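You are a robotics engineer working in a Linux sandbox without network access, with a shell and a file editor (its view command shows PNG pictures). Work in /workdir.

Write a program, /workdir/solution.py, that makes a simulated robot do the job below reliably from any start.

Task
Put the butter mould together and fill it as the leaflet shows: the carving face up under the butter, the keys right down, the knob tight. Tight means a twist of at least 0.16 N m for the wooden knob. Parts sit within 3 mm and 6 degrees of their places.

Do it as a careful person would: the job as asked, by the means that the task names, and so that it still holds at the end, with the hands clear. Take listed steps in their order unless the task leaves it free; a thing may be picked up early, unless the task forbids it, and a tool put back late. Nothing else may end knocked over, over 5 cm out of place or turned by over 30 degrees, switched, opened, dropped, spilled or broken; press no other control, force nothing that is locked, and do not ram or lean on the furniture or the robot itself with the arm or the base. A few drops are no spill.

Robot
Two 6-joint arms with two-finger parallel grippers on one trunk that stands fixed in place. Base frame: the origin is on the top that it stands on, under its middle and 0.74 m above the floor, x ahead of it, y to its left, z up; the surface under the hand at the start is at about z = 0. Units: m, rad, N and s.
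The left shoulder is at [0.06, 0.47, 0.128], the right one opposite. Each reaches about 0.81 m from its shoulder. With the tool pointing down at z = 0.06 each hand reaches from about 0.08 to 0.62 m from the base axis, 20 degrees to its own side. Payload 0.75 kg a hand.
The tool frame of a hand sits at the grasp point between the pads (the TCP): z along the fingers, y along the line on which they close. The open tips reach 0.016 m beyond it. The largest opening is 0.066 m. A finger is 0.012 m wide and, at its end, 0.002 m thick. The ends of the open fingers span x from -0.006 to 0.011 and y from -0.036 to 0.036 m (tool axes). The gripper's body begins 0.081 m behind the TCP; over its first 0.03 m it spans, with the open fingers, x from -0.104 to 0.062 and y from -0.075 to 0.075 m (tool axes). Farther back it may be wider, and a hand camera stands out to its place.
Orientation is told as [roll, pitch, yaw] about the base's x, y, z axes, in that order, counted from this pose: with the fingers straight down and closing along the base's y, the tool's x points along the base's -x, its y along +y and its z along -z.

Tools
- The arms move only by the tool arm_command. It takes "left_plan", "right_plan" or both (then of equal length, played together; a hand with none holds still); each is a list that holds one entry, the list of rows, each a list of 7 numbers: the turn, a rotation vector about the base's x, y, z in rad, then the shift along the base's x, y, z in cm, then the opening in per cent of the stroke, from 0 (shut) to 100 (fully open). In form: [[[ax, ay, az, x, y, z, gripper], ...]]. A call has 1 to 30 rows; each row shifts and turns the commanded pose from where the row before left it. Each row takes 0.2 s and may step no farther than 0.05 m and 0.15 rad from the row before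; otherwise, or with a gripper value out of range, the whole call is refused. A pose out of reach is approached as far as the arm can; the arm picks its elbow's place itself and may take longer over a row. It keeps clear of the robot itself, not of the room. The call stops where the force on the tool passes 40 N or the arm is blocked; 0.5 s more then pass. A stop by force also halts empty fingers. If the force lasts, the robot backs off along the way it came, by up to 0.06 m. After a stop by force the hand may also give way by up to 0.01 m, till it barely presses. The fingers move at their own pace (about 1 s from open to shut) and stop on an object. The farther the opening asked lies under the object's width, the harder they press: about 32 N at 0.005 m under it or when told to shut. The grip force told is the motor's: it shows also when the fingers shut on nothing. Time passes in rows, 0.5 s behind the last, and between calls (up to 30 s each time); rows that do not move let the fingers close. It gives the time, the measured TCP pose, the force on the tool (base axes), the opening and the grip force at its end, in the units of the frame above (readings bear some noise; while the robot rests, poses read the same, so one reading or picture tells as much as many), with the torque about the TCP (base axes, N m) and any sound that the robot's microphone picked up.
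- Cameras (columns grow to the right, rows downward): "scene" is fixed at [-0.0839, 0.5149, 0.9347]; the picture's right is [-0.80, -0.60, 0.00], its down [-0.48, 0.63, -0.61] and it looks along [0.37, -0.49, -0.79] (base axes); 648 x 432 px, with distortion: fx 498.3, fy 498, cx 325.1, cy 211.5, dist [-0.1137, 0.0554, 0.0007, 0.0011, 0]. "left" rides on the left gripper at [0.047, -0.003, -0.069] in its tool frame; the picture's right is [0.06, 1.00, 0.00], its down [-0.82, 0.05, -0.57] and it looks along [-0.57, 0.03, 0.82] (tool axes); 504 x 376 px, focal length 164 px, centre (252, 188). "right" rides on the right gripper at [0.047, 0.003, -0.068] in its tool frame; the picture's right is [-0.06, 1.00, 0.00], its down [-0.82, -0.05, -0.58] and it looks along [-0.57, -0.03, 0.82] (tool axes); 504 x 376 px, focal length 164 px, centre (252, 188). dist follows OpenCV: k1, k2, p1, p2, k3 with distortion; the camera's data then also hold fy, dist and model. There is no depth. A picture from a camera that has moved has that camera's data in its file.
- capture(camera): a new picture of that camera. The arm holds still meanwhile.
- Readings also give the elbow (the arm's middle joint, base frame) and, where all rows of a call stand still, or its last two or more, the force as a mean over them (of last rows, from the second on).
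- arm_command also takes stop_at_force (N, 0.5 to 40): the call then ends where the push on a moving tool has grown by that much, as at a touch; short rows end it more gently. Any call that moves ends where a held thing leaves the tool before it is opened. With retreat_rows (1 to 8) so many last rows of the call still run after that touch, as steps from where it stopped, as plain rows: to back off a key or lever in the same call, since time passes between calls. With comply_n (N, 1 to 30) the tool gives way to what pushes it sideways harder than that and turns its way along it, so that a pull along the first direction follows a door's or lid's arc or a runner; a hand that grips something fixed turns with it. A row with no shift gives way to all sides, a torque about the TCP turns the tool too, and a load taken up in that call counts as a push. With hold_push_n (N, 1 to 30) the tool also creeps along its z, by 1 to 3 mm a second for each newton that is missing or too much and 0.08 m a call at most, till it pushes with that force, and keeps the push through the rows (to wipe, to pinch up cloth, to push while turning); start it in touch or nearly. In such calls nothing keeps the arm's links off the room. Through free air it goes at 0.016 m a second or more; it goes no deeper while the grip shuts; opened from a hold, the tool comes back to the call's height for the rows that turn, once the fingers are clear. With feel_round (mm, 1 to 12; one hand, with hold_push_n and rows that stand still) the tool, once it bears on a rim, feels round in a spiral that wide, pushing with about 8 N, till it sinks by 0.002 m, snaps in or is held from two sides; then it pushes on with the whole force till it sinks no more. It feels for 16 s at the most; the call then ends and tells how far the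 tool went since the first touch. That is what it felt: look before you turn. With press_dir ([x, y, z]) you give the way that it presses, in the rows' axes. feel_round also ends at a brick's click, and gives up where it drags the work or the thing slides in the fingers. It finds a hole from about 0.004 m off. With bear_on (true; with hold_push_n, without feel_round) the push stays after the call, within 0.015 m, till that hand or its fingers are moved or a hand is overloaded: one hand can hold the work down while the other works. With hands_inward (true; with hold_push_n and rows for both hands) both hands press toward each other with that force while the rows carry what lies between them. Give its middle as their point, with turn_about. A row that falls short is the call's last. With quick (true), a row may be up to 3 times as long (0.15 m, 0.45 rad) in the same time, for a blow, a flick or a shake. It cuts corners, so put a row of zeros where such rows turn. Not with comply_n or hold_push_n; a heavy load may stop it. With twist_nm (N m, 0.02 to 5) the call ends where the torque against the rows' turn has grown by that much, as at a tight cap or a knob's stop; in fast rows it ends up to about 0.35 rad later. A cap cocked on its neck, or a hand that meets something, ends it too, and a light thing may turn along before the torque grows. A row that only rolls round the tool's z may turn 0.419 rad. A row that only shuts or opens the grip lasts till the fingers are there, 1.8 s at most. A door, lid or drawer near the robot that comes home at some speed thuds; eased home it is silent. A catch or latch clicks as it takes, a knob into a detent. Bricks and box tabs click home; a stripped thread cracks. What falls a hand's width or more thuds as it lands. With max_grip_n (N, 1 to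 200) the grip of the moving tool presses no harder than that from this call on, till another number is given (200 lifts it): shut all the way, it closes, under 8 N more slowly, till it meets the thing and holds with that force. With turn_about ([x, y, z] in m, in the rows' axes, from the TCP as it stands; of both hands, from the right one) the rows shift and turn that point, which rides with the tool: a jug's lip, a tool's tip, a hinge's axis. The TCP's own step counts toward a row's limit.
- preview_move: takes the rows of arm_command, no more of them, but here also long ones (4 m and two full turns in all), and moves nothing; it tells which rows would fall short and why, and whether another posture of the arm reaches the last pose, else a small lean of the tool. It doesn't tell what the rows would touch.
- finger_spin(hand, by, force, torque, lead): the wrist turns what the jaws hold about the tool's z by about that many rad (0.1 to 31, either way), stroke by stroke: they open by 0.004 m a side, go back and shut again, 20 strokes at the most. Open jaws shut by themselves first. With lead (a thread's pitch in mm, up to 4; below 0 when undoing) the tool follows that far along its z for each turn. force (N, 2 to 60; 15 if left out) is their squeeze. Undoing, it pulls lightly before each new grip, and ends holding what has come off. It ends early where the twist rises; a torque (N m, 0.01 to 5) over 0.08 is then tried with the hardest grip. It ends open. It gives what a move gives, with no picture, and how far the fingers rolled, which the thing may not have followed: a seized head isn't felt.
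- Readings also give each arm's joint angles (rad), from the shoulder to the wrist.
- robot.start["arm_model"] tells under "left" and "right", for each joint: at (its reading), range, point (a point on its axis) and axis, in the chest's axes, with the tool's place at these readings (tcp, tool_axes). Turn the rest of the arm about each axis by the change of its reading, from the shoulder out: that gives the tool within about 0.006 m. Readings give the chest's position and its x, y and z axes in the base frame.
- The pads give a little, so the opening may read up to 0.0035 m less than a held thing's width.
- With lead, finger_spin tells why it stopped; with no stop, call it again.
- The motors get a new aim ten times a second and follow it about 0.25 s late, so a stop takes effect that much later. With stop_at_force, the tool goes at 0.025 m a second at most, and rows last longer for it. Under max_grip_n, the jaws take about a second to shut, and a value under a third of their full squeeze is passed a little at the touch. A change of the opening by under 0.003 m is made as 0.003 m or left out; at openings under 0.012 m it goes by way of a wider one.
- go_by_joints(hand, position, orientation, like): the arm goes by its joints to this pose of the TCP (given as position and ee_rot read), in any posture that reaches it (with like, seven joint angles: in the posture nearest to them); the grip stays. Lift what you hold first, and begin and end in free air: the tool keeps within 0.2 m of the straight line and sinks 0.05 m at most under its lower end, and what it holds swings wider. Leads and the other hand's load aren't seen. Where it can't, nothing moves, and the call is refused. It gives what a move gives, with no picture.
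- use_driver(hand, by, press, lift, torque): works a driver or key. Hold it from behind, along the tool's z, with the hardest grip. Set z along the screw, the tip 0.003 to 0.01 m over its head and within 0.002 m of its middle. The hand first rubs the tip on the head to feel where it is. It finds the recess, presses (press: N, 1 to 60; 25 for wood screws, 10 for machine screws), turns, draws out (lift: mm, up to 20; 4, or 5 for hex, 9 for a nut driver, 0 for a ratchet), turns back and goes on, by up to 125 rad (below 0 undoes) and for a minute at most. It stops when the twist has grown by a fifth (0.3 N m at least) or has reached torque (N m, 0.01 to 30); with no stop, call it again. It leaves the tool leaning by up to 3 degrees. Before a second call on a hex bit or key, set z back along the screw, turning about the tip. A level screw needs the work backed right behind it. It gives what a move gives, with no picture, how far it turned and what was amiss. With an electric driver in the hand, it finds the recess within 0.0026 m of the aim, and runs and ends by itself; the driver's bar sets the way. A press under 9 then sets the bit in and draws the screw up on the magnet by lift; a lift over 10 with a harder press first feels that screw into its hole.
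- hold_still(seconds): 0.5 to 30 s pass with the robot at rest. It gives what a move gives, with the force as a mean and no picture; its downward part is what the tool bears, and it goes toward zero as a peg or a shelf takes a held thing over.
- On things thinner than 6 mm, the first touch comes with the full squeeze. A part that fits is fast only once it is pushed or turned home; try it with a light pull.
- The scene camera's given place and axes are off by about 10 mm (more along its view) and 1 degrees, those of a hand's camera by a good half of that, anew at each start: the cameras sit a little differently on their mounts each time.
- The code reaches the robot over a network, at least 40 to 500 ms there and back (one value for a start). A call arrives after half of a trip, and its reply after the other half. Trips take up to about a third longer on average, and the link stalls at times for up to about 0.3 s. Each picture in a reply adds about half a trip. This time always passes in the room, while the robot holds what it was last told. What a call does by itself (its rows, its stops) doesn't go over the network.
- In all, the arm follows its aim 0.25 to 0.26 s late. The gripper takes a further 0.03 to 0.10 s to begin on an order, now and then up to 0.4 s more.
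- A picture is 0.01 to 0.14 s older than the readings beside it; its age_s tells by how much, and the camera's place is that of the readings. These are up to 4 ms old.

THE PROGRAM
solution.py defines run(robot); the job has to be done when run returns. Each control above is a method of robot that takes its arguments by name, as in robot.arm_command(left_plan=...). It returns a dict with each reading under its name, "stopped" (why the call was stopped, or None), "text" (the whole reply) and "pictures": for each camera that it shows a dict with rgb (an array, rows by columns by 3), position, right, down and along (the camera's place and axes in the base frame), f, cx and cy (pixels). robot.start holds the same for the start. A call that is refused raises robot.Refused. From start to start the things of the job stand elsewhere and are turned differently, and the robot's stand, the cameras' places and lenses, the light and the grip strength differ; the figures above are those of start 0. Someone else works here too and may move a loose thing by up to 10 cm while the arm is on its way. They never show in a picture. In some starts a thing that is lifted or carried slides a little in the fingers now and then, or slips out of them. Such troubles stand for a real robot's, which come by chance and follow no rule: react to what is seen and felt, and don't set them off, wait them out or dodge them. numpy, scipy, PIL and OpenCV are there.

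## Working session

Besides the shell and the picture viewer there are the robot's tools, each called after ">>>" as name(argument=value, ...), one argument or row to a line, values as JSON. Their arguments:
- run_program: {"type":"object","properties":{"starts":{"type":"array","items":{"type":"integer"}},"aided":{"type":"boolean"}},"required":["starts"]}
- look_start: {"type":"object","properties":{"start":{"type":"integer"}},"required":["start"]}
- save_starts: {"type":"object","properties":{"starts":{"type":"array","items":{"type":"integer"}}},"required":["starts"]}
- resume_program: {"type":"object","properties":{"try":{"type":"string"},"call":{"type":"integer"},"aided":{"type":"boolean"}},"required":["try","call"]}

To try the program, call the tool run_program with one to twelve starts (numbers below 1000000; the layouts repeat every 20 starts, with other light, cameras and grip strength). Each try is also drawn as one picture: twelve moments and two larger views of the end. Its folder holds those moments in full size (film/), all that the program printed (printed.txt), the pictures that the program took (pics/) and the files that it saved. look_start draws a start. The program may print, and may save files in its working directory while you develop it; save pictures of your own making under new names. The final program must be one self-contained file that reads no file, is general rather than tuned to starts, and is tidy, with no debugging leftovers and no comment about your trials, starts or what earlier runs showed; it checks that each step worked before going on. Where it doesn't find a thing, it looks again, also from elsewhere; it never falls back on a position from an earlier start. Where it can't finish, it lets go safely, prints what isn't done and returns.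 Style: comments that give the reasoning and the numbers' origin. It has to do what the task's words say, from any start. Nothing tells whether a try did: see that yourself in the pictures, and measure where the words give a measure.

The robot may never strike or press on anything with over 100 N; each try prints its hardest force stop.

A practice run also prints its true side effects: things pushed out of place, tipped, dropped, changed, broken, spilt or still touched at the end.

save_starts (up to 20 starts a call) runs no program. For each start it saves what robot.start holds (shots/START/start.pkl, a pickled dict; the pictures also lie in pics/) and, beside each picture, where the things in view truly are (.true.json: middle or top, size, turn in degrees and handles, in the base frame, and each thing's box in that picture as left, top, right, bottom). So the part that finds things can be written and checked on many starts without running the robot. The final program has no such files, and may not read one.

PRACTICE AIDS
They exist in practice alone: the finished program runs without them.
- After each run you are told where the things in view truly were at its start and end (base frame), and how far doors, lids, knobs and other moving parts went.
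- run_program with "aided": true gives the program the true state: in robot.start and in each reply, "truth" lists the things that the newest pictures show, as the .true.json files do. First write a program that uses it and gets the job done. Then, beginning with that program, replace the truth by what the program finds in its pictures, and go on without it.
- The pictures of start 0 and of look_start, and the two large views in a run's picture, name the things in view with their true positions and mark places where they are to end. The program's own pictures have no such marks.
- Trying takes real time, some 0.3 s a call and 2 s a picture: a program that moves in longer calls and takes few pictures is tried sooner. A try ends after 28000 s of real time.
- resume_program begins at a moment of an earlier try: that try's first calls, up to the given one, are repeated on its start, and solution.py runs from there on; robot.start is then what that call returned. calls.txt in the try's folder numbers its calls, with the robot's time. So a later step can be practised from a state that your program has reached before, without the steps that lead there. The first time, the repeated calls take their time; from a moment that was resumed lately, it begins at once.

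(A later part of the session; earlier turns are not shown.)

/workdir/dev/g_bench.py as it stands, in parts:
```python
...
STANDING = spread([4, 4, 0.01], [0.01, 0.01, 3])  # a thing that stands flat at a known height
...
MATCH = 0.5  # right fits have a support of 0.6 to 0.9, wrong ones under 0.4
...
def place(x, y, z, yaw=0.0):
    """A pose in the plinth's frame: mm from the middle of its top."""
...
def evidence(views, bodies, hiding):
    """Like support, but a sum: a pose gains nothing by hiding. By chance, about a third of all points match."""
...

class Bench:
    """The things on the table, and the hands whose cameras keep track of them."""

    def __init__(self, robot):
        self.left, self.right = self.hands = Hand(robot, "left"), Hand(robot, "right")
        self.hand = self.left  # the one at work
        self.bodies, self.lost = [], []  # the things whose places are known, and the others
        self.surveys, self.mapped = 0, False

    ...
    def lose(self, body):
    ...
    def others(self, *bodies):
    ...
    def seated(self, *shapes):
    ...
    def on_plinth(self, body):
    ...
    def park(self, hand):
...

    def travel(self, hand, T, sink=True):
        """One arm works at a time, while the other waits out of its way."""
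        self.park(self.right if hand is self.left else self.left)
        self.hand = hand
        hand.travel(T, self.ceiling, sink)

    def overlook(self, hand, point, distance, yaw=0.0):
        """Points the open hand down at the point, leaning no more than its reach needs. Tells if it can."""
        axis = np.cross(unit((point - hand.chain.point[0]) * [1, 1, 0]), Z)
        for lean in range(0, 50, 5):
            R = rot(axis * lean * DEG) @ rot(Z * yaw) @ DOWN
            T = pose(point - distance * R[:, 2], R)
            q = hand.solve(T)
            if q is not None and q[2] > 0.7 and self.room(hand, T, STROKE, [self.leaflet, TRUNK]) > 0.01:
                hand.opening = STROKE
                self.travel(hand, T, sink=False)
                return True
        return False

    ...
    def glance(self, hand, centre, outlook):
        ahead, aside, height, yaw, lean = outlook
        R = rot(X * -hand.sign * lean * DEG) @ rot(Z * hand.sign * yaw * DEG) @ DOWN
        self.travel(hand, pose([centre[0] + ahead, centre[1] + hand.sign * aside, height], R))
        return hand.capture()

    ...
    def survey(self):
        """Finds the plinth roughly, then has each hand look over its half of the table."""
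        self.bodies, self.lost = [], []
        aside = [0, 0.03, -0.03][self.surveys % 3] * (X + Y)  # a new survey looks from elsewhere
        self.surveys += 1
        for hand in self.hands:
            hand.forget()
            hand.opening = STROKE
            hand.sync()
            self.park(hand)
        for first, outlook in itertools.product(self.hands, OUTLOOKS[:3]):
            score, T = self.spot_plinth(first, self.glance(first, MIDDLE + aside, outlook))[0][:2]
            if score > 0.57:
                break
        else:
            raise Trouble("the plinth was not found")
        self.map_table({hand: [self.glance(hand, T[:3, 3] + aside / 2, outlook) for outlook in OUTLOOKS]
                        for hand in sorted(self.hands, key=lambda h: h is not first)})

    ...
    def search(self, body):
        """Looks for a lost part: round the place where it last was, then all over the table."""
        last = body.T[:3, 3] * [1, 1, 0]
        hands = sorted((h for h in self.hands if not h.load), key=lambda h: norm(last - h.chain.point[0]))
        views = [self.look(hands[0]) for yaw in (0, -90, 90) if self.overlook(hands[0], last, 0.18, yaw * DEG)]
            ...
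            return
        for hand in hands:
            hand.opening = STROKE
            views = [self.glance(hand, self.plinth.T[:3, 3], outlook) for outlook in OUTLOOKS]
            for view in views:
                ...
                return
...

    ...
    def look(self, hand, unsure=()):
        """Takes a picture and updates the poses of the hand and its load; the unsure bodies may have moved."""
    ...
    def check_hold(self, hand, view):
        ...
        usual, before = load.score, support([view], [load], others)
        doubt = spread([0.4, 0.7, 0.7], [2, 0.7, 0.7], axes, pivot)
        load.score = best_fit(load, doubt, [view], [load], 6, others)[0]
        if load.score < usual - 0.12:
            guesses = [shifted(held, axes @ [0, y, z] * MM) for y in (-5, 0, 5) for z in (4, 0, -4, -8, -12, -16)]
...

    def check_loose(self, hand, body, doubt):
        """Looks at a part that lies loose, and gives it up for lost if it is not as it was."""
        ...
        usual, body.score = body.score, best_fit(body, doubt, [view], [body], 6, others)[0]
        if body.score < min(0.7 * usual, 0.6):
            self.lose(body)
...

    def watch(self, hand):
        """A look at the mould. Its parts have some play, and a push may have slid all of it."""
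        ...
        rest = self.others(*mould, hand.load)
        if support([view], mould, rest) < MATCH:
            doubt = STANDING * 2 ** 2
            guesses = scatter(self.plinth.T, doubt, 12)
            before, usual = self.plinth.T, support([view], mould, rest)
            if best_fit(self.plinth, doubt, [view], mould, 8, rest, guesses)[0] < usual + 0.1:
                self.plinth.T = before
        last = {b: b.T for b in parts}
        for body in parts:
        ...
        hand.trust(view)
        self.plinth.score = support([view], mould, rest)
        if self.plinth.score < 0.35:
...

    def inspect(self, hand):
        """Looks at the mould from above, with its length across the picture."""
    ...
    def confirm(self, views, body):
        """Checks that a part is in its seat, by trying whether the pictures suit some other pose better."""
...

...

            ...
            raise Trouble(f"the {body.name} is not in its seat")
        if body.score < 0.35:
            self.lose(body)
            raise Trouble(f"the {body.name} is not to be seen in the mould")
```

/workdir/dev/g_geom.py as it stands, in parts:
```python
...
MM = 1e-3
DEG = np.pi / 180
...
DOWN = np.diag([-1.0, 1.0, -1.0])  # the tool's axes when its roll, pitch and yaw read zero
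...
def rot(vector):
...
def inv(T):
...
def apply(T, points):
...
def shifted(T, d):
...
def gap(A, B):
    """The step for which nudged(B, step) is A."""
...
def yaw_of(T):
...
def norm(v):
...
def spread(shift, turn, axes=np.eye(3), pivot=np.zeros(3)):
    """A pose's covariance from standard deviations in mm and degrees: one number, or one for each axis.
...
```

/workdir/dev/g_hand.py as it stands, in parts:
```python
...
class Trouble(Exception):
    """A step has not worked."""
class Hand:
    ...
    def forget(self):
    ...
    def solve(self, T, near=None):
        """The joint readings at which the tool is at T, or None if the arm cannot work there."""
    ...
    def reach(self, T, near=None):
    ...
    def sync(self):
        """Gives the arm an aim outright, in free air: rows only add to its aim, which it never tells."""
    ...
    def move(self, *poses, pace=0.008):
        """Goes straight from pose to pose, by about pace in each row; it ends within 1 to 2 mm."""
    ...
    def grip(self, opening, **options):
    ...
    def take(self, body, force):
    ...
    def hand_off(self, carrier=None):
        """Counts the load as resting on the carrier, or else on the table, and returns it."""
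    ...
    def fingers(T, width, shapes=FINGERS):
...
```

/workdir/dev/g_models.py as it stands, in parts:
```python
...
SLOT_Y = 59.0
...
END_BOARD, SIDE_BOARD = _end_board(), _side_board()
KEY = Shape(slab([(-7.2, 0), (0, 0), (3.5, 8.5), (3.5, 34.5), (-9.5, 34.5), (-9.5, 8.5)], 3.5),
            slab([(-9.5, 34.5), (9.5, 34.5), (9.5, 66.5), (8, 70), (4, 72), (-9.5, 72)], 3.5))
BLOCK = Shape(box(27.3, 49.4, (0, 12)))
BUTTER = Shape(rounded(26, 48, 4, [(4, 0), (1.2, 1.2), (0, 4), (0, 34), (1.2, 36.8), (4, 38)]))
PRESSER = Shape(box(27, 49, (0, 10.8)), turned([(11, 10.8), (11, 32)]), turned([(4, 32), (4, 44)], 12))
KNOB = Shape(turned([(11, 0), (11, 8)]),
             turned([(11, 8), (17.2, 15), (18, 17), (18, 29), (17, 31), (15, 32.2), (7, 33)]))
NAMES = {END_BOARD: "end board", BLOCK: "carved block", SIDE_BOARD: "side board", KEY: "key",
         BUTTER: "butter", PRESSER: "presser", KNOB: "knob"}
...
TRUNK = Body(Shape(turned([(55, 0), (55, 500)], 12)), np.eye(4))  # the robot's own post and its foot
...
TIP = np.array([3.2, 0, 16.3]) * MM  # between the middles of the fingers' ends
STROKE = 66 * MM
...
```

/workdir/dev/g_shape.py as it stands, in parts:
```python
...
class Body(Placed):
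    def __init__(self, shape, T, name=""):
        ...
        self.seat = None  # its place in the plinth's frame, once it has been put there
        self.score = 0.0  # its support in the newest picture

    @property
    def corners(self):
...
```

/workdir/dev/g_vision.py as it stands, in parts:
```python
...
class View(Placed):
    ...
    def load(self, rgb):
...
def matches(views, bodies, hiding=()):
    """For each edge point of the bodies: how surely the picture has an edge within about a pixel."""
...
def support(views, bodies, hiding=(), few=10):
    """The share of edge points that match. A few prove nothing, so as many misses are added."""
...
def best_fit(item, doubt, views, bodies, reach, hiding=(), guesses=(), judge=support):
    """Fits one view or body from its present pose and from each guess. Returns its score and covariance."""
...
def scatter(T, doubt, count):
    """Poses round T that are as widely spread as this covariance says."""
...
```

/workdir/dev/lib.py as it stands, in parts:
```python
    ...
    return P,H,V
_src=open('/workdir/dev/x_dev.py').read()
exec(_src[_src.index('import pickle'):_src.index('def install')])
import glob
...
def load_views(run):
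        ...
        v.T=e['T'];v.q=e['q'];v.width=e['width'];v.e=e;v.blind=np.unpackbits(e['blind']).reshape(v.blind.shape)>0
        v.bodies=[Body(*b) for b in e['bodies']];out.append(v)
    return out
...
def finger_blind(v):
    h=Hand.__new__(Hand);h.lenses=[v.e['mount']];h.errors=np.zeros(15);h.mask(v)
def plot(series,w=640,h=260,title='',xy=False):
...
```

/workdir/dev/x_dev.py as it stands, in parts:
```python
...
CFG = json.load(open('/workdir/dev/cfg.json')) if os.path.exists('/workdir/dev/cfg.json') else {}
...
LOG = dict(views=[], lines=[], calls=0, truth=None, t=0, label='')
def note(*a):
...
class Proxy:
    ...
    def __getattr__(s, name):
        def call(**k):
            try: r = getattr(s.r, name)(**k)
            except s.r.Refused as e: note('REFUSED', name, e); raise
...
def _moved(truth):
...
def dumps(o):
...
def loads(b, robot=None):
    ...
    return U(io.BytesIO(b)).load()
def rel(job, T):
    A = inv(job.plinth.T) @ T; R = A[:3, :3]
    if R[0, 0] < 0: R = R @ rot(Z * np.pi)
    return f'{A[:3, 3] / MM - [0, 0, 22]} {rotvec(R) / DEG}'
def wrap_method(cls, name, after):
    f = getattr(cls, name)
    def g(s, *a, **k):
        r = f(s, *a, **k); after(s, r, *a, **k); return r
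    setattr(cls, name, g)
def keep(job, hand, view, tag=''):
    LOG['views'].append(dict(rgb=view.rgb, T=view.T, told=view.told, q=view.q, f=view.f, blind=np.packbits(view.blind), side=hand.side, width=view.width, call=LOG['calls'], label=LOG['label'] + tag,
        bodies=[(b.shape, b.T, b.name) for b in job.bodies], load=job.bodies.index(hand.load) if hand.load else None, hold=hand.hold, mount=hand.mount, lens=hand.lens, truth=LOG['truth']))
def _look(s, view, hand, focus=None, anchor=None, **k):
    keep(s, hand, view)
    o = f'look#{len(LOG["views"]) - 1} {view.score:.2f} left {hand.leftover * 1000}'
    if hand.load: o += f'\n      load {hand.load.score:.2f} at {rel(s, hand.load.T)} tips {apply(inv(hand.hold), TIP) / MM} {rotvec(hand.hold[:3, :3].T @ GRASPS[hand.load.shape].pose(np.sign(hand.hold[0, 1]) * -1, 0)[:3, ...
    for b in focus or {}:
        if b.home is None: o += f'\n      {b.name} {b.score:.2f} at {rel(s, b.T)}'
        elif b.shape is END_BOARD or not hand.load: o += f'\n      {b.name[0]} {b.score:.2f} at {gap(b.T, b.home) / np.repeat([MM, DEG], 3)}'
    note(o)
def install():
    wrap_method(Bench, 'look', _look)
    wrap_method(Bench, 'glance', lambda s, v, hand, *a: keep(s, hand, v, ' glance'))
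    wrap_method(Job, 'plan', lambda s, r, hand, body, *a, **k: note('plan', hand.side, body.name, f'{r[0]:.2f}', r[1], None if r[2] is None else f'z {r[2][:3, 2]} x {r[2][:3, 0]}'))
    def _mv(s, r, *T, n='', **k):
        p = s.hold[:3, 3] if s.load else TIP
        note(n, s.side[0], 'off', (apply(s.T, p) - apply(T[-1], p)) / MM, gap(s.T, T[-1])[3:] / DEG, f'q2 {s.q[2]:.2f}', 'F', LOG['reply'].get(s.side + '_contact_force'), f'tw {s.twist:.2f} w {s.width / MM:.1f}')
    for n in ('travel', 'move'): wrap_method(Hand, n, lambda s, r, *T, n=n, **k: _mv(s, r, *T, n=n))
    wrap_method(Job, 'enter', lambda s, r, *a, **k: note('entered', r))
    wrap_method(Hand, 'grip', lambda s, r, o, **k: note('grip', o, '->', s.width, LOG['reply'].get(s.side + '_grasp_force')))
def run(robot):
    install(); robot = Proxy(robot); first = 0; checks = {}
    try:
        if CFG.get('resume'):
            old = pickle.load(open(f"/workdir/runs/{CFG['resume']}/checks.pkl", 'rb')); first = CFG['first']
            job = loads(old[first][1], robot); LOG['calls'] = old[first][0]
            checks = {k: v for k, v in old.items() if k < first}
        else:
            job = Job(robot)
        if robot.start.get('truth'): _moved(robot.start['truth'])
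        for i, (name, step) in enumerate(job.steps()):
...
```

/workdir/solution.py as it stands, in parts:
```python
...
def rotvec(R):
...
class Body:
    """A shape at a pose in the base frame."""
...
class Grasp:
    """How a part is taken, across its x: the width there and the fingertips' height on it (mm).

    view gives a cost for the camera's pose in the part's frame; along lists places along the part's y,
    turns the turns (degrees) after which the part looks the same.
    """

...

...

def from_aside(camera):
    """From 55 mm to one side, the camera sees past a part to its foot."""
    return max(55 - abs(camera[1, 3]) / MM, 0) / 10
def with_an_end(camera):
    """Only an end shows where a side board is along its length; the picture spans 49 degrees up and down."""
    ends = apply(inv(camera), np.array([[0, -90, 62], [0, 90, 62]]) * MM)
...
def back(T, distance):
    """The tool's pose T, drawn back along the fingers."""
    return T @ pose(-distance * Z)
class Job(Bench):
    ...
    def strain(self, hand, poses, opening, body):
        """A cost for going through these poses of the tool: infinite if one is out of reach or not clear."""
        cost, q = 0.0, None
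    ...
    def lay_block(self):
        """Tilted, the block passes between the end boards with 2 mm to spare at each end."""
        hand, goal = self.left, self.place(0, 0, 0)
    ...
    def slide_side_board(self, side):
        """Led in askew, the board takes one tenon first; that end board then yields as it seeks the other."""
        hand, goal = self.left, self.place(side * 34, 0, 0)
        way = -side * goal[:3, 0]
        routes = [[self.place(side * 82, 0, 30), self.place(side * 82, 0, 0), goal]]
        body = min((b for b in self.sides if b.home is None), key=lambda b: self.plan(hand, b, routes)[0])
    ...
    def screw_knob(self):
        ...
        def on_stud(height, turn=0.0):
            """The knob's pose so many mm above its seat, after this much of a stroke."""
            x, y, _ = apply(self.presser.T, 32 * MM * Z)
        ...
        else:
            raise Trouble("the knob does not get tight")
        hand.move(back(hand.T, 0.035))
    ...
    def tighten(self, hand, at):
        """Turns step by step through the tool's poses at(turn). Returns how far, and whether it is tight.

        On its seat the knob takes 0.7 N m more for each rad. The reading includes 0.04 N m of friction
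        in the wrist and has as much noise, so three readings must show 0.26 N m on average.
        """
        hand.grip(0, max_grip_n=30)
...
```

```bash
cd /workdir/dev && python3 --version && python3 lg.py 029_start8 8 -9: | cut -c1-170; python3 lg.py 029_start10 9 -9: | cut -c1-170
cat > g_job.py <<'EOF'


# ---------------------------------------------------------------- handling the parts

class Grasp:
    """How a part is taken, across its x: the width there and the fingertips' height on it (mm).

    view gives a cost for the camera's pose in the part's frame; along lists places along the part's y,
    turns the turns (degrees) after which the part looks the same.
    """

    def __init__(self, width, height, opening, view=None, along=(0,), turns=(0, 180), force=200, tip=TIP):
        self.width, self.height, self.opening = width * MM, height * MM, opening * MM
        self.view, self.along, self.turns, self.force, self.tip = view, along, turns, force, tip

    def pose(self, flip, tilt, along=0):
        R = rot(X * tilt) @ rot(Z * flip * np.pi / 2) @ DOWN
        return pose(Y * along * MM + Z * self.height - R @ self.tip, R)


def from_aside(camera):
    """From 55 mm to one side, the camera sees past a part to its foot."""
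    return max(55 - abs(camera[1, 3]) / MM, 0) / 10


def with_an_end(camera):
    """Only an end shows where a side board is along its length; the picture spans 49 degrees up and down."""
    ends = apply(inv(camera), np.array([[0, -90, 62], [0, 90, 62]]) * MM)
    return max(np.arctan2(-ends[:, 1], ends[:, 2]).max() / DEG - 43, 0)


GRASPS = {END_BOARD: Grasp(56, 56, 66, from_aside),
          BLOCK: Grasp(54.6, 4, 66),
          SIDE_BOARD: Grasp(12, 45, 30, with_an_end, along=(-30, -20, -10, 10, 20, 30)),
          KEY: Grasp(19, 59, 36, from_aside, turns=[0]),
          BUTTER: Grasp(52, 26, 66, from_aside, force=4.5),  # it dents from about 7 N on
          PRESSER: Grasp(22, 20, 40, from_aside),
          KNOB: Grasp(36, 22, 52, turns=range(0, 360, 30), tip=TIP * Z)}
TILTS = range(-45, 46, 5)
STANDOFF = 0.06
ORIGIN = np.zeros(3)


def back(T, distance):
    """The tool's pose T, drawn back along the fingers."""
    return T @ pose(-distance * Z)


def lifted(T, height):
    return shifted(T, height * MM * Z)


class Worker(Bench):
    """Takes parts and leads them into their places. Its goals are poses in the plinth's frame.

    The arm is soft, about 1.2 N for each mm by which it is held back, and the plinth slides at 3 to 4 N.
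    Its force readings are far coarser than that, so a touch is told by how far the arm lags.
    """

    def __init__(self, robot):
        super().__init__(robot)
        self.trim = ORIGIN  # makes up for the way the arm misses its aim at present
        self.sources = {}  # where each part was taken from
        self.reviewed = True

    @property
    def held(self):
        return self.on_plinth(self.hand.load)

    # ------------------------------------------------------------ choosing a grasp

    def strain(self, hand, poses, opening, body):
        """A cost for going through these poses of the tool: infinite if one is out of reach or not clear."""
        cost, q = 0.0, None
        for T in poses:
            q = hand.solve(T, q)
            if q is None or min(q[2], q[4]) < 0.25:
                return np.inf
            # A nearly straight elbow makes the arm imprecise, and the wrist should keep off its stops.
            spare = (hand.chain.range[:, 1] - np.abs(q))[[3, 5]].min()
            cost = max(cost, 20 * (0.75 - q[2]), 10 * (0.3 - spare))
        room = min(self.room(hand, T, opening, [*self.others(body), self.leaflet, TRUNK]) for T in poses)
        return cost + max(8 - room / MM, 0) / 3 if room > 0 else np.inf

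    def best_route(self, hand, body, G, routes):
        """The cost of the route that is easiest with the grasp G, and that route."""
        def cost(route):
            poses = [self.plinth.T @ T @ G for T in route]
            return self.strain(hand, [*poses, back(poses[-1], 0.03)], GRASPS[body.shape].width + 8 * MM, body)
        return min(((cost(route), route) for route in routes), key=lambda t: t[0])

    def plan(self, hand, body, routes, tilts=TILTS):
        """The best (cost, turn of the part's own axes, grasp) for taking it along one of the routes."""
        grasp, best, options = GRASPS[body.shape], (np.inf, None, None), []
        for flip, tilt, along in itertools.product((-1, 1), tilts, grasp.along):
            G = grasp.pose(flip, tilt * DEG, along)
            options.append(((tilt / 30) ** 2 + abs(along) / 30 + (grasp.view(G @ hand.mount) if grasp.view else 0), G))
        for cost, G in sorted(options, key=lambda t: t[0]):
            if cost < best[0]:
                cost += self.best_route(hand, body, G, routes)[0]
            for turn in np.array(grasp.turns) * DEG:
                if cost < best[0]:
                    T = body.T @ pose(yaw=turn) @ G
                    here = self.strain(hand, [T, back(T, STANDOFF), lifted(T, 40)], grasp.opening, body)
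                    best = min(best, (cost + here, turn, G), key=lambda t: t[0])
        return best

    # ------------------------------------------------------------ taking

    def fetch(self, shape, routes, hands, tilts=TILTS):
        """Has the first of the hands that can do so take a loose part of this shape. Returns its route."""
        for hand in sorted(hands, key=lambda h: not h.load):
            if not hand.load:
                loose = [b for b in self.bodies if b.shape is shape and b.seat is None and b.carrier not in self.hands]
                # One that lies on the mould is in the way, so it comes first.
                loose = [b for b in loose if b.carrier] or loose
                cost, turn, G, body = min(((*self.plan(hand, b, routes, tilts), b) for b in loose), key=lambda t: t[0])
                if cost < np.inf:
                    body.T = body.T @ pose(yaw=turn)
                    self.pick(hand, body, G)
            if hand.load and hand.load.shape is shape:
                self.use(hand)
                return self.best_route(hand, hand.load, hand.grasp, routes)[1]
        raise Trouble(f"there is no way to take the {NAMES[shape]}")

    def pick(self, hand, body, G):
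        grasp = GRASPS[body.shape]
        self.use(hand)
        hand.opening = grasp.opening
        hand.sync()
        hand.travel(back(body.T @ G, STANDOFF), self.ceiling)
        self.check_loose(hand, body, spread([2, 2, 0.7], [0.5, 0.5, 2]))
        hand.move(back(body.T @ G, 0.025))
        self.check_loose(hand, body, spread([1, 1, 0.5], [0.3, 0.3, 1]))
        hand.move(body.T @ G, pace=0.005)
        if norm(gap(hand.T, body.T @ G)[:3]) > 7 * MM:
            raise Trouble(f"the fingers do not get round the {body.name}")
        self.sources.setdefault(body, body.T)
        hand.take(body, grasp.force)
        # The pads give, so the opening reads up to 3.5 mm less than the width.
        if not -4.5 * MM < hand.width - grasp.width < 2.5 * MM:
            self.lose(hand.hand_off())
            raise Trouble(f"the fingers have not closed well on the {body.name}")
        body.score = 0.75
        self.lift()
        self.look(hand)

    def lift(self):
        """Takes the load out of whatever it stands in."""
        hand, (x, y, z) = self.hand, self.held[:3, 3] / MM
        self.trim, hand.load.grounded = ORIGIN, False
        if hand.load.shape is SIDE_BOARD and abs(x) < 75 and abs(y) < 30 and z < 50:
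            self.bring(shifted(self.held, (np.sign(x) * 80 - x) * MM * X))  # off the tenons
        if hand.load.corners[:, 2].min() < self.ceiling and hand.solve(lifted(hand.T, 35), hand.q) is not None:
            hand.move(lifted(hand.T, 35), pace=0.006)

    # ------------------------------------------------------------ leading in

    def bring(self, *poses, pace=0.004, point=ORIGIN):
        """Moves the load through these poses. Returns by how many mm its point falls short of the last."""
        self.hand.move(*[self.plinth.T @ shifted(T, self.trim) @ self.hand.grasp for T in poses], pace=pace)
        return (apply(poses[-1], point) - apply(self.held, point)) / MM

    def hover(self, where):
        """Carries the load over and comes down to the pose where(), checking on the way."""
        hand, self.trim = self.hand, ORIGIN
        hand.travel(self.plinth.T @ lifted(where(), 20) @ hand.grasp, self.ceiling, sink=False)
        self.watch(hand)
        for height in (20, 0):
            if (self.held - where())[2, 3] / MM > height * 1.7:
                self.bring(lifted(where(), height), pace=0.006)
                self.watch(hand)

    def feed(self, at, way, depths, point=ORIGIN, give=2.2):
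        """Leads the load along way to at(depth), depth by depth, till it lags by give (mm) or rides up."""
        for depth in depths:
            miss = self.bring(at(depth), pace=0.0025, point=point)
            if miss @ way > give or miss[2] < -give - 1:
                break

    def enter(self, at, way, across, point=ORIGIN, needed=2.0):
        """Pecks at an opening till the load's point is seen to have gone in by so many mm.

        at(depth) gives the load's pose that deep in the opening, which it enters along way. Openings
        leave 0.5 to 1 mm to each side, and arm and pictures are each good to about 0.5 mm. So the steps
        of the run-up trim the aim, and later pecks try beside it, along the axes in across.
        """
        spots = sorted(itertools.product(range(-3, 4), repeat=len(across)), key=norm)[:13]
        for spot in [spots[0], *spots]:
            aside = 0.9 * MM * np.dot(spot, across)
            self.bring(shifted(at(-7), aside))
            for depth in (-4.5, -2):
                miss = self.bring(shifted(at(depth), aside), pace=0.0025, point=point)
                if self.hand.load.grounded:  # it is aimed too low on purpose
                    miss[2] = min(miss[2] + 1.5, 0)
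                self.trim = np.clip(self.trim + 0.6 * miss * MM, -4 * MM, 4 * MM)
            self.feed(lambda d: shifted(at(d), aside), way, (0.5, 3, 5.5), point)
            self.watch(self.hand)
            if (apply(self.held, point) - apply(at(0), point)) @ way > needed * MM:
                self.trim = self.trim + aside
                return
        raise Trouble(f"the {self.hand.load.name} does not go in")

    def settle(self, T, give=2.2):
        """Lowers the load to T, which it must reach, and presses it down by give (mm)."""
        height = (self.held - T)[2, 3] / MM
        self.feed(lambda depth: lifted(T, -depth), -Z, np.linspace(-height, give, int(abs(height) / 4) + 3)[1:], give=give)
        self.watch(self.hand)
        if (self.held - T)[2, 3] > 2.5 * MM:
            raise Trouble(f"the {self.hand.load.name} does not go right down")

    # ------------------------------------------------------------ letting go

    def release(self, seat, play=10 * MM):
        hand = self.hand
        hand.move(hand.T)  # so that the arm does not spring on
        body = hand.hand_off(self.plinth)
        body.seat = body.local = seat
        hand.grip(hand.width + play)
        hand.move(back(hand.T, 0.035))
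        self.review([self.watch(hand)], body)

    def review(self, views=(), newest=None):
        """Checks the newest part of the mould, and any other that does not look as it should."""
        hand = max(self.hands, key=lambda h: (not h.load, h is self.hand))
        views = [*views, self.inspect(hand)]
        covered = self.seated(BLOCK) * bool(self.seated(SIDE_BOARD)) + self.seated(BUTTER) * bool(self.seated(PRESSER))
        for body in self.seated():
            if body is newest or (body not in covered and accord(views, [body], self.others(body)) < MATCH):
                self.confirm(views, body)
        self.reviewed = True

    def set_down(self, T):
        """Stands the load at T, off the mould."""
        hand = self.hand
        self.hover(lambda: lifted(T, 8))
        self.feed(lambda depth: lifted(T, -depth), -Z, (-4, 0, 3))
        self.look(hand)
        hand.move(hand.T)
        body = hand.hand_off()
        hand.grip(GRASPS[body.shape].opening)
        hand.move(back(hand.T, 0.045))
        self.check_loose(hand, body, spread([1, 1, 0.5], [0.3, 0.3, 1]))

    def recover(self):
        """Gets the hand clear after a step has failed, and finds out whether it still has its load."""
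        hand, self.reviewed = self.hand, not self.seated()
        if hand.load:
            try:
                hand.grip(0)
            except Trouble:
                self.lose(hand.hand_off())
        if hand.load:
            self.lift()
        else:
            hand.grip(max(hand.width + 10 * MM, hand.opening))
            if apply(hand.T, TIP)[2] < self.ceiling and hand.solve(back(hand.T, 0.035), hand.q) is not None:
                hand.move(back(hand.T, 0.035))
        hand.sync()


# ---------------------------------------------------------------- the leaflet's steps

PITCH = 1.25  # mm, of the stud's thread: the knob sinks 1.05 mm in a stroke of 5.3 rad
WRIST = 2.6  # a stroke goes from this reading of the last joint to its opposite; the stops are at 3.05
RIM = 62  # mm, the mould's height above the plinth


class Job(Worker):
    def __init__(self, robot):
        super().__init__(robot)
        self.steps = [*[(END_BOARD, place(0, end * SLOT_Y, -8), self.set_end_board) for end in (-1, 1)],
                      (BLOCK, place(0, 0, 0), self.lay_block),
                      *[(SIDE_BOARD, place(side * 34, 0, 0), self.slide_side_board) for side in (1, -1)],
                      *[(KEY, place(side * 49.5, end * SLOT_Y, 8, np.arccos(side)), self.drive_key)
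                        for end in (1, -1) for side in (1, -1)],
                      (BUTTER, place(0, 0, 12), self.put_butter),
                      (PRESSER, place(0, 0, 50), self.lay_presser),
                      (KNOB, place(0, 0, 82), self.screw_knob)]

    def due(self):
        return [step for step in self.steps if all(body.seat is not step[1] for body in self.bodies)]

    def advance(self):
        """Does the next thing that is due. Tells whether there was one."""
        if not self.mapped:
            self.survey()
        elif self.lost:
            self.search(self.lost[0])
        elif not self.reviewed:
            self.review()
        elif self.due():
            _, seat, step = self.due()[0]
            step(seat)
        else:
            return False
        return True

    def set_end_board(self, seat):
        self.fetch(END_BOARD, [[lifted(seat, 25), seat]], self.hands)
        self.hover(lambda: lifted(seat, 17))
        self.enter(lambda depth: lifted(seat, 8 - depth), -Z, [X, Y])
        self.settle(seat)
        self.release(seat)

    def lay_block(self, seat):
        """Tilted, the block passes between the end boards with 2 mm to spare at each end."""
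        def tilted(angle, height):
            low = 49.4 * abs(np.sin(angle * DEG))
            return lifted(seat, height + low + 6) @ pose(R=rot(X * angle * DEG)) @ pose(-6 * MM * Z)

        routes = [[tilted(a, 68), tilted(a, 30), tilted(a, 4), tilted(a / 2, 3), seat] for a in (-22, 22)]
        route = self.fetch(BLOCK, routes, self.hands)
        self.hover(lambda: route[0])
        for T in route[1:4]:
            if norm(self.bring(T, pace=0.005)) > 5:
                raise Trouble("the carved block does not pass between the end boards")
            self.watch(self.hand)
        self.bring(lifted(seat, 2.5))
        self.settle(seat)
        self.release(seat)

    def slide_side_board(self, seat):
        """Led in askew, the board takes one tenon first; that end board then yields as it seeks the other.

        It is kept lightly pressed onto the plinth: if it rides 1 mm high, it prises up the end boards.
        """
        side, low = np.sign(seat[0, 3]), -1.5
        way = -side * X
        self.fetch(SIDE_BOARD, [[place(side * 82, 0, 30), place(side * 82, 0, 0), seat]], self.hands)
        hand = self.hand
        camera = seat @ hand.grasp @ hand.mount
        ends = sorted(self.seated(END_BOARD), key=lambda b: abs((b.seat - camera)[1, 3]))
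        mortises = [end.seat[1, 3] * Y for end in ends]

        def facing(lead, depths, height=low):
            """The board's pose so many mm onto each tenon, and in line with the lead one."""
            tips = [apply(self.on_plinth(end), np.array([side * 64, 0, 40]) * MM) + depth * MM * way
                    for end, depth in zip(ends, depths)]
            yaw = -(tips[0] - tips[1])[0] / (mortises[0] - mortises[1])[1]
            return place(*tips[lead][:2] / MM, height, yaw) @ pose(-6 * MM * way - mortises[lead])

        self.hover(lambda: facing(0, (-8, -16), 8))
        self.ground(facing(0, (-8, -16)))
        self.enter(lambda depth: facing(0, (depth, depth - 8)), way, [Y], mortises[0])
        self.enter(lambda depth: facing(1, (7.5 + depth / 3, depth)), way, [Y], mortises[1])
        self.trim = self.trim * X
        for attempt in range(5):
            # In a light grip the board stays level by itself.
            hand.grip(0, max_grip_n=10)
            self.ground(self.held)
            depth = (self.held - seat)[:3, 3] @ way / MM
            depths = np.linspace(depth, 2, int(abs(depth) / 3) + 2)[1:]
            self.feed(lambda d: lifted(shifted(seat, d * MM * way), low), way, depths, give=3)
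            self.watch(hand)
            if (seat - self.held)[:3, 3] @ way < (1 + 0.3 * attempt) * MM:
                return self.release(seat)
            # Let go for a moment, the boards drop back from wherever they have jammed.
            hand.move(hand.T)
            hand.grip(hand.width + 8 * MM)
        raise Trouble("the side board does not slide home")

    def ground(self, T):
        """Presses the load onto the plinth at T: it turns level in the fingers, and its height is known."""
        def flat(T, height):
            return place(*T[:2, 3] / MM, height, yaw_of(T))

        self.bring(flat(T, -4))
        self.hand.load.T, self.hand.load.grounded = self.plinth.T @ flat(self.held, 0), True
        self.watch(self.hand)

    def drive_key(self, seat):
        """The key's flat side goes to the board; its tapered end lets it start 1 mm farther out."""
        self.fetch(KEY, [[lifted(seat, 45) @ pose(5 * MM * X), seat]], self.hands[::-1])
        board = min(self.seated(END_BOARD), key=lambda b: abs((b.seat - seat)[1, 3]))

        def in_slot(depth):
            slot = np.array([np.sign(seat[0, 3]) * 50.5, 0, 50 - depth]) * MM
            return pose(apply(self.on_plinth(board), slot), seat[:3, :3])

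        self.hover(lambda: in_slot(-9) @ pose(4 * MM * X))
        self.enter(in_slot, -Z, [Y])
        self.settle(in_slot(34), give=4)
        self.release(seat)

    def lead_into_mould(self, shape, half, wall, T):
        """Puts one end of a part in, clear of the wall, then moves it up to that wall and lowers the other.

        half is half its length, wall how far out that end is aimed (mm; the wall is at 50), T its goal.
        """
        def tipped(end, y, z, angle):
            return place(0, end * y, z) @ pose(R=rot(-end * angle * DEG * X)) @ pose(-end * half * MM * Y)

        routes = {end: [tipped(end, 44, RIM + 25, 8), tipped(end, 44, RIM - 6, 8), T] for end in (-1, 1)}
        end = 1 if self.fetch(shape, list(routes.values()), self.hands[::-1]) is routes[1] else -1
        self.hover(lambda: tipped(end, 44, RIM + 9, 8))
        self.enter(lambda depth: tipped(end, 44, RIM - depth, 8), -Z, [X], end * half * MM * Y)
        self.bring(tipped(end, wall, RIM - 6, 8), tipped(end, wall, RIM - 8, 0), pace=0.002)
        self.watch(self.hand)
        if apply(self.held, np.outer([-half, half], MM * Y))[:, 2].max() > place(0, 0, RIM - 3)[2, 3]:
            raise Trouble(f"an end of the {NAMES[shape]} has caught on the rim")

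    def put_butter(self, seat):
        """There is no room for the fingers in the mould, so the butter slides down the last 29 mm alone."""
        low = lifted(seat, 29)
        self.lead_into_mould(BUTTER, 48, 50.5, low)
        self.settle(lifted(low, 2))
        self.release(seat, 6 * MM)

    def lay_presser(self, seat):
        self.lead_into_mould(PRESSER, 49, 51.5, seat)
        self.settle(seat)
        self.release(seat)

    def screw_knob(self, seat):
        """The wrist turns the knob, so a hand must stand upright over the stud: the nearer one."""
        hand = max(self.hands, key=lambda h: h.sign * self.plinth.T[1, 3])
        knob, grasp = next(b for b in self.bodies if b.shape is KNOB), GRASPS[KNOB]
        routes = [[lifted(seat, z) @ pose(yaw=yaw * DEG) for z in (28, 8)] for yaw in range(0, 360, 30)]
        G = grasp.pose(1, 0)
        above = self.best_route(hand, knob, G, routes)[1][0]
        first = yaw_of(above) + WRIST - hand.sign * hand.reach(self.plinth.T @ above @ G)[5]
        # The presser has 1 mm of play; a fit beyond that has taken the mould's rim for its edge.
        stud = np.clip(self.on_plinth(self.seated(PRESSER)[0])[:3, 3] * [1, 1, 0], -MM, MM)

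        def on_stud(height, turn=0.0):
            """The knob's pose so many mm above its seat, after this much of a stroke."""
            return lifted(shifted(seat, stud), height - PITCH * turn / (2 * np.pi)) @ pose(yaw=first - turn)

        def around(height, turn=0.0):
            return self.plinth.T @ on_stud(height, turn) @ G

        if knob.seat is None:
            if not hand.load and self.plan(hand, knob, routes, [0])[0] == np.inf:
                self.hand_over(knob, hand, routes)
            self.fetch(KNOB, routes, [hand], [0])
            # The knob is round, so it may count as turned any way in the fingers.
            knob.local = knob.local @ pose(yaw=-yaw_of(G @ knob.local))
            self.hover(lambda: on_stud(21))
            # It slides 4.5 mm onto the stud before the thread begins.
            self.enter(lambda depth: on_stud(12 - depth), -Z, [X, Y], needed=3.0)
            hand.hand_off(self.plinth)
            knob.seat = knob.local = on_stud(8)
        else:
            self.use(hand)
            hand.opening = grasp.opening
            hand.travel(around(40), self.ceiling)
            self.watch(hand)
            hand.move(around((knob.local - seat)[2, 3] / MM))
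        height = (knob.local - seat)[2, 3] / MM
        for _ in range(12):
            if height > 1.5:
                # A light grip slips at about 0.15 N m, should the knob get to its seat early.
                hand.grip(0, max_grip_n=12)
                turned, tight = 2 * WRIST, False
                hand.move(*[around(height - 0.5, t) for t in np.linspace(0, turned, 5)[1:]], pace=0.014)
            else:
                turned, tight = self.tighten(lambda turn: around(height - 0.5, turn))
            knob.seat = knob.local = seat if tight else on_stud(height, turned)
            hand.grip(grasp.opening)
            if tight:
                hand.move(back(hand.T, 0.035))
                return self.review([self.watch(hand)], knob)
            hand.move(*[around(height - 1, t) for t in np.linspace(turned, 0, 5)[1:]], pace=0.014)
            view = self.watch(hand)
            if accord([view], [knob], self.others(knob)) < 0.4:
                self.confirm([view], knob)
            height = (knob.local - seat)[2, 3] / MM
            hand.move(around(height))
        raise Trouble("the knob does not get tight")

    def tighten(self, at):
        """Turns step by step through the tool's poses at(turn). Returns how far, and whether it is tight.

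        On its seat the knob takes 0.7 N m more for each rad. The reading includes 0.04 N m of friction
        in the wrist and has as much noise, so three readings must show 0.26 N m on average.
        """
        self.hand.grip(0, max_grip_n=30)
        turned, twists = 0.0, [0.0] * 3
        while turned < 2 * WRIST - 0.2:
            turned += 0.2 if twists[-1] < 0.12 else 0.04
            self.hand.move(at(turned), pace=0.005)
            twists.append(self.hand.twist)
            # A weak grip may slip sooner, and a little less is still tight.
            if np.mean(twists[-3:]) > 0.26 or (len(twists) > 15 and np.mean(twists[-15:]) > 0.21):
                return turned, True
        return turned, False

    def hand_over(self, body, hand, routes):
        """Stands a part on the free table in front of the plinth, where this hand can take it upright."""
        spots = [place(-135, y, -22, yaw * DEG) for y in (0, -40, 40) for yaw in range(0, 360, 45)]
        self.set_down(self.fetch(body.shape, [[lifted(T, 40), T] for T in spots], self.hands[::-1])[-1])

    def leave(self):
        """Puts back whatever is still held, and takes both hands away."""
        for hand in sorted(self.hands, key=lambda h: h is not self.hand):
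            if hand.load:
                with contextlib.suppress(Trouble):
                    self.use(hand)
                    self.set_down(inv(self.plinth.T) @ self.sources[hand.load])
            with contextlib.suppress(Trouble):
                self.park(hand)


def run(robot):
    job = Job(robot)
    # Each new try begins with backing off and looking; so many leave room for slips and moved parts.
    for tries in range(20):
        try:
            if tries:
                job.recover()
            while job.advance():
                pass
            break
        except Trouble as trouble:
            print(f"Trouble: {trouble}.")
    else:
        with contextlib.suppress(Trouble):
            job.recover()
    job.leave()
    missing = [NAMES[shape] for shape, _, _ in job.due()]
    print(f"Not done: {', '.join(missing)}." if missing else "The mould is together and filled, and the knob is tight.")
EOF
python3 - <<'EOF'
s=open('/workdir/dev/g_bench.py').read()
a=s.index('    def travel(self, hand, T, sink=True):');b=s.index('    def overlook(')
s=s[:a]+'''    def use(self, hand):
        """One arm works at a time, while the other waits out of its way."""
        self.park(self.right if hand is self.left else self.left)
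        self.hand = hand

'''+s[b:]
s=s.replace('''                hand.opening = STROKE
                self.travel(hand, T, sink=False)
''','''                self.use(hand)
                hand.opening = STROKE
                hand.travel(T, self.ceiling, sink=False)
''')
s=s.replace('''        self.travel(hand, pose([centre[0] + ahead, centre[1] + hand.sign * aside, height], R))
''','''        self.use(hand)
        hand.opening = STROKE
        hand.travel(pose([centre[0] + ahead, centre[1] + hand.sign * aside, height], R), self.ceiling)
''')
s=s.replace('''            hand.forget()
            hand.opening = STROKE
''','''            hand.forget()
''').replace('''        for hand in hands:
            hand.opening = STROKE
''','''        for hand in hands:
''')
s=s.replace('''class Bench:''','''def accord(views, bodies, hiding):
    """Like support, but where little is to be seen, nothing speaks against the bodies."""
    sure = matches(views, bodies, hiding)
    return float((sure.sum() + 0.7 * 20) / (len(sure) + 20))


class Bench:''')
s=s.replace('''        if support([view], mould, rest) < MATCH:
            doubt = STANDING * 2 ** 2
            guesses = scatter(self.plinth.T, doubt, 12)
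            before, usual = self.plinth.T, support([view], mould, rest)
            if best_fit(self.plinth, doubt, [view], mould, 8, rest, guesses)[0] < usual + 0.1:
                self.plinth.T = before
''','''        before, score = self.plinth.T, accord([view], mould, rest)
        if score < MATCH:
            doubt = STANDING * 2 ** 2
            if best_fit(self.plinth, doubt, [view], mould, 8, rest, scatter(before, doubt, 12))[0] < score + 0.1:
                self.plinth.T = before
''').replace("self.plinth.score = support([view], mould, rest)","self.plinth.score = accord([view], mould, rest)")
s=s.replace('''        doubt = spread([0.4, 0.7, 0.7], [2, 0.7, 0.7], axes, pivot)
''','''        doubt = spread(*(([0.4, 0.7, 0.01], [0.01, 0.01, 0.7]) if load.grounded else ([0.4, 0.7, 0.7], [2, 0.7, 0.7])),
                       axes, pivot)
''').replace("if load.score < usual - 0.12:","if load.score < usual - 0.12 and not load.grounded:")
s=s.replace("        if body.score < 0.35:\n","        if accord(views, [body], others) < 0.4:\n")
open('/workdir/dev/g_bench.py','w').write(s)
s=open('/workdir/dev/g_shape.py').read()
s=s.replace('''        self.score = 0.0  # its support in the newest picture
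''','''        self.score = 0.0  # its support in the newest picture
        self.grounded = False  # whether a hand keeps it pressed onto the plinth
''')
open('/workdir/dev/g_shape.py','w').write(s)
s=open('/workdir/dev/g_geom.py').read()
open('/workdir/dev/g_geom.py','w').write('import contextlib\n'+s)
EOF
```

```text
Python 3.13.15
263 true walnut [0.3, 0.1, 0.1] 92.0 2;
263 look#101 0.65 | load 0.65 at [-50.3 57.8 12.7] [-0.0 -0.4 0.1] tips [-0.4 2.4 59.5] [-17.2 0.3 0.5] | e 0.00 at [0. 0. 0. 0. 0. 0.] | e 0.77 at [-0.4 -0.4 -0.2 0.2 0.
264 move r off [-1.6 2.0 2.5] [0.3 -0.2 0.1] q2 1.0 F [3.8, 7.7, 5.2] tw -0.0 w 18.0
265 true walnut [0.3, 0.1, 0.1] 92.0 2;
265 look#102 0.63 | load 0.72 at [-50.8 59.0 6.8] [0.8 -0.4 0.2] tips [-0.4 2.5 59.5] [-16.7 -0.1 0.4] | e 0.00 at [0. 0. 0. 0. 0. 0.] | e 0.77 at [-0.4 -0.3 -0.1 0.1 0.1
266 grip 0.0 -> 0.0 0.0
267 move r off [-1.9 0.9 -1.0] [-0.1 -0. 0.2] q2 1.0 F [1.0, 1.4, -3.5] tw 0.0 w 28.0
268 travel r off [-1.2 1.3 -1.0] [-0.1 -0.1 -0.1] q2 0.9 F [-4.1, -6.4, -2.7] tw 0.0 w 66.0
269 look#103 0.65 | s 0.72 at [0.4 0.3 0.1 -0.1 0.3 0.5] | s 0.78 at [-0.6 -0.1 0.0 0.3 0.2 0.3] | k 0.48 at [-0.1 0.1 -0.0 -0.2 -0.2 0.3] | k 0.70 at [-0.4 -0.2 -0.0 0.4
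257 true walnut [0.4, -0.0, 0.1] -91.0 1;
257 look#101 0.84 | load 0.59 at [50.0 -58.5 13.2] [0.3 -0.3 -0.3] tips [0.1 -1.8 61.3] [10.8 0.8 -0.0] | e 0.77 at [-0.1 -0.1 0.0 0.4 -0.5 -0.5] | e 0.54 at [-0.1 0.1 0.
258 move r off [0.0 1.2 1.1] [0.4 -0.4 -0.2] q2 1.2 F [2.5, 1.8, 6.3] tw 0.0 w 18.0
259 true walnut [0.4, -0.0, 0.1] -91.0 2;
259 look#102 0.81 | load 0.58 at [50.0 -58.8 5.7] [0.3 -0.5 -0.3] tips [0.1 -1.8 61.3] [10.8 0.8 -0.0] | e 0.73 at [-0.2 -0.0 0.1 0.9 -0.2 -0.7] | e 0.53 at [-0.1 0.1 0.0
260 grip 0.0 -> 0.0 0.0
261 move r off [-1.3 0.3 -2.3] [-0.3 0.2 -0.2] q2 1.1 F [-1.2, -0.5, -5.2] tw -0.0 w 28.1
262 travel r off [-1.1 -0.1 -0.0] [0.2 0.0 0.2] q2 0.7 F [-8.3, -14.2, -5.2] tw 0.0 w 66.1
263 look#103 0.76 | s 0.73 at [0.1 -0.2 0.0 0.0 0.1 -0.2] | s 0.83 at [-0.6 -0.2 0.1 0.2 -0.2 0.2] | k 0.50 at [0.1 -0.0 0.0 0.0 0.2 0.0] | k 0.61 at [-0.6 -0.0 0. -0.1 -
```

```bash
cd /workdir/dev && python3 - <<'EOF'
s=open('g_job.py').read()
s=s.replace("miss[2] = min(miss[2] + 1.5, 0)","miss[2] = min(miss[2] + 2, 0)")
s=s.replace('''            if not hand.load and self.plan(hand, knob, routes, [0])[0] == np.inf:
                self.hand_over(knob, hand, routes)
''','''            if not hand.load and (knob.carrier in self.hands or self.plan(hand, knob, routes, [0])[0] == np.inf):
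                self.hand_over(knob)
''').replace('''    def hand_over(self, body, hand, routes):
        """Stands a part on the free table in front of the plinth, where this hand can take it upright."""''','''    def hand_over(self, body):
        """Stands a part on the free table in front of the plinth, where both hands can take it upright."""''')
open('g_job.py','w').write(s)
s=open('g_bench.py').read()
s=s.replace("min(0.7 * usual, 0.6)","min(0.65 * usual, 0.55)")
open('g_bench.py','w').write(s)
s=open('x_dev.py').read()
a=s.index('def rel(job, T):')
s=s[:a].replace("        def call(**k):\n","        def call(**k):\n")+'''def rel(job, T):
    A = inv(job.plinth.T) @ T; R = A[:3, :3]
    if R[0, 0] < 0: R = R @ rot(Z * np.pi)
    return f'{A[:3, 3] / MM - [0, 0, 22]} {rotvec(R) / DEG}'
def wrap_method(cls, name, after, before=None):
    f = getattr(cls, name)
    def g(s, *a, **k):
        if before: before(s, *a, **k)
        try: r = f(s, *a, **k)
        except Trouble:
            if name in ('watch', 'check_loose'): after(s, None, *a, **k)
            raise
        after(s, r, *a, **k); return r
    setattr(cls, name, g)
def keep(job, hand, view, tag=''):
    B = job.bodies
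    e = dict(rgb=view.rgb, T=view.T, told=view.told, q=view.q, f=view.f, blind=np.packbits(view.blind), side=hand.side, width=view.width, call=LOG['calls'], label=LOG['label'] + tag,
        bodies=[(b.shape, b.T, b.name) for b in B], seats=[b.seat for b in B], load=B.index(hand.load) if hand.load else None, hold=hand.load.local if hand.load else None, mount=hand.mount, lens=hand.lens, truth=LOG['truth'])
    if LOG['views'] and LOG['views'][-1]['rgb'] is view.rgb: LOG['views'][-1] = e
    else: LOG['views'].append(e)
def _look(s, view, hand, *a):
    keep(s, hand, view); LOG['view'] = view
    o = f'look#{len(LOG["views"]) - 1} {view.score:.2f} left {hand.leftover * 1000}'
    if hand.load: o += f'\\n      load {hand.load.score:.2f} at {rel(s, hand.load.T)} tips {apply(hand.grasp, TIP) / MM} {rotvec(hand.grasp[:3, :3] @ GRASPS[hand.load.shape].pose(np.sign(hand.load.local[0, 1]) * -1, 0)[:3, :3].T) / DEG}'
    note(o)
def _watch(s, view, hand):
    keep(s, hand, LOG['view']); o = f'\\n      mould {s.plinth.score:.2f} at {gap(s.plinth.T, LOG.setdefault("plinth", s.plinth.T))[[0, 1, 5]] / [MM, MM, DEG]}'
    if hand.load: o += f'\\n      now {rel(s, hand.load.T)}'
    for b in s.seated():
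        if b.shape in (END_BOARD, KNOB, PRESSER) or not hand.load: o += f'\\n      {b.name[:2]} {gap(b.local, b.seat) / np.repeat([MM, DEG], 3)}'
    LOG['lines'][-1] += o
def _loose(s, r, hand, body, *a):
    keep(s, hand, LOG['view']); LOG['lines'].append(f'      {body.name} {body.score:.2f} at {rel(s, body.T)}')
class Stop(Exception): pass
def install():
    global best_fit
    wrap_method(Bench, 'look', _look); wrap_method(Bench, 'watch', _watch); wrap_method(Bench, 'check_loose', _loose)
    wrap_method(Bench, 'glance', lambda s, v, hand, *a: keep(s, hand, v, ' glance'))
    wrap_method(Bench, 'locate', lambda s, r, b, v, *a: note('locate', b.name, r, f'{b.score:.2f} at', rel(s, b.T), len(v)))
    wrap_method(Bench, 'map_table', lambda s, r, v: note('mapped', np.array([b.score for b in s.bodies]), np.array([[w.score for w in v[h]] for h in s.hands]).ravel(), 'leaflet', rel(s, s.leaflet.T)))
    wrap_method(Worker, 'plan', lambda s, r, hand, body, *a, **k: note('plan', hand.side, body.name, f'{r[0]:.2f}', r[1], None if r[2] is None else f'z {r[2][:3, 2]} x {r[2][:3, 0]}'))
    bf = best_fit
    def best_fit(item, doubt, views, bodies, reach, hiding=(), guesses=(), judge=support):
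        T = item.T; b = judge(views, bodies, hiding) if judge is not support else 0
        r = bf(item, doubt, views, bodies, reach, hiding, guesses, judge)
        if isinstance(item, Body) and guesses: note('wide', NAMES.get(item.shape, item.name), f'{float(b):.2f} to {r[0]:.2f} at', gap(item.T, T) / np.repeat([MM, DEG], 3))
        return r
    wrap_method(Bench, 'confirm', lambda s, r, v, b: note('confirmed', b.name, f'{b.score:.2f} at {evidence(v, [b], s.others(b)):.0f} of', len(matches(v, [b], s.others(b)))))
    def _mv(s, r, *T, n='', **k):
        p = s.load.local[:3, 3] if s.load else TIP; T = [t for t in T if np.ndim(t) == 2]
        note(n, s.side[0], 'off', (apply(s.T, p) - apply(T[-1], p)) / MM, gap(s.T, T[-1])[3:] / DEG, f'q2 {s.q[2]:.2f}', f'tw {s.twist:.2f} w {s.width / MM:.1f}')
    for n in ('travel', 'move'): wrap_method(Hand, n, lambda s, r, *T, n=n, **k: _mv(s, r, *T, n=n))
    def _bring(s, r, *T, **k): LOG['lines'][-1] = LOG['lines'][-1].split(' move ')[0] + f' bring miss {r} now {rel(s, s.hand.load.T)} trim {s.trim / MM}'
    wrap_method(Worker, 'bring', _bring)
    wrap_method(Worker, 'enter', lambda s, r, *a, **k: note('entered', s.trim / MM))
    wrap_method(Hand, 'grip', lambda s, r, o, **k: note('grip', f'{o / MM:.0f} -> {s.width / MM:.1f}', LOG['reply'].get(s.side + '_grasp_force')))
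    advance = Job.advance
    def _advance(job):
        i = LOG['i']; LOG['i'] += 1; LOG['job'] = job
        LOG['label'] = 'survey' if not job.mapped else 'search' if job.lost else 'review' if not job.reviewed else NAMES[job.due()[0][0]] if job.due() else 'end'
        LOG['checks'][i] = (LOG['calls'], dumps(job)); LOG['steps'].append(f"{i}:{LOG['label'].split()[0]}@{LOG['calls']}")
        if i >= CFG.get('last', 999) or LOG['troubles'] > CFG.get('troubles', 6): raise Stop
        note('=====', i, LOG['label'])
        try: return advance(job)
        except Trouble as t:
            note('TROUBLE', t); LOG['troubles'] += 1; LOG['steps'].append('!'); raise
    Job.advance = _advance
_run = run
def run(robot):
    global Job
    install(); robot = Proxy(robot); LOG.update(i=0, checks={}, steps=[], troubles=0); cls = Job
    try:
        if CFG.get('resume'):
            old = pickle.load(open(f"/workdir/runs/{CFG['resume']}/checks.pkl", 'rb')); LOG['i'] = first = CFG['first']
            job = loads(old[first][1], robot); LOG['calls'] = old[first][0]
            LOG['checks'] = {k: v for k, v in old.items() if k < first}
            cls.__new__ = lambda c, *a: job; cls.__init__ = lambda s, r: None
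        if robot.start.get('truth'): _moved(robot.start['truth'])
        _run(robot)
    except Stop: pass
    except Exception:
        note(traceback.format_exc()); print(traceback.format_exc()[-600:])
    print(' '.join(LOG['steps']), f"t {LOG['t']:.0f} cpu {time.process_time():.0f}")
    open('log.txt', 'w').write('\\n'.join(LOG['lines']) + '\\n'); open('views.pkl', 'wb').write(dumps(LOG['views'])); pickle.dump(LOG['checks'], open('checks.pkl', 'wb'))
'''
open('x_dev.py','w').write(s)
s=open('lib.py').read()
s=s.replace("_src[_src.index('import pickle'):_src.index('def install')]","_src[_src.index('import pickle'):_src.index('def install')]")
s=s.replace("h.lenses=[v.e['mount']];","h.lens=v.e['mount'];")
s=s.replace("v.bodies=[Body(*b) for b in e['bodies']];out.append(v)","v.bodies=[Body(*b) for b in e['bodies']];v.score=1;out.append(v)")
open('lib.py','w').write(s)
EOF
cd /workdir && python3 dev/build.py x_dev && python3 -m pyflakes solution.py 2>&1 | head; awk 'length>120' dev/g_*.py | cut -c1-140
```

```text
1802 lines
python3.13: No module named pyflakes
            load.score = best_fit(load, spread([0.5, 6, 8], [10, 1, 1], axes, pivot), [view], [load], 8, others, guesses,
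        self.feed(lambda depth: lifted(T, -depth), -Z, np.linspace(-height, give, int(abs(height) / 4) + 3)[1:], give=give)
```

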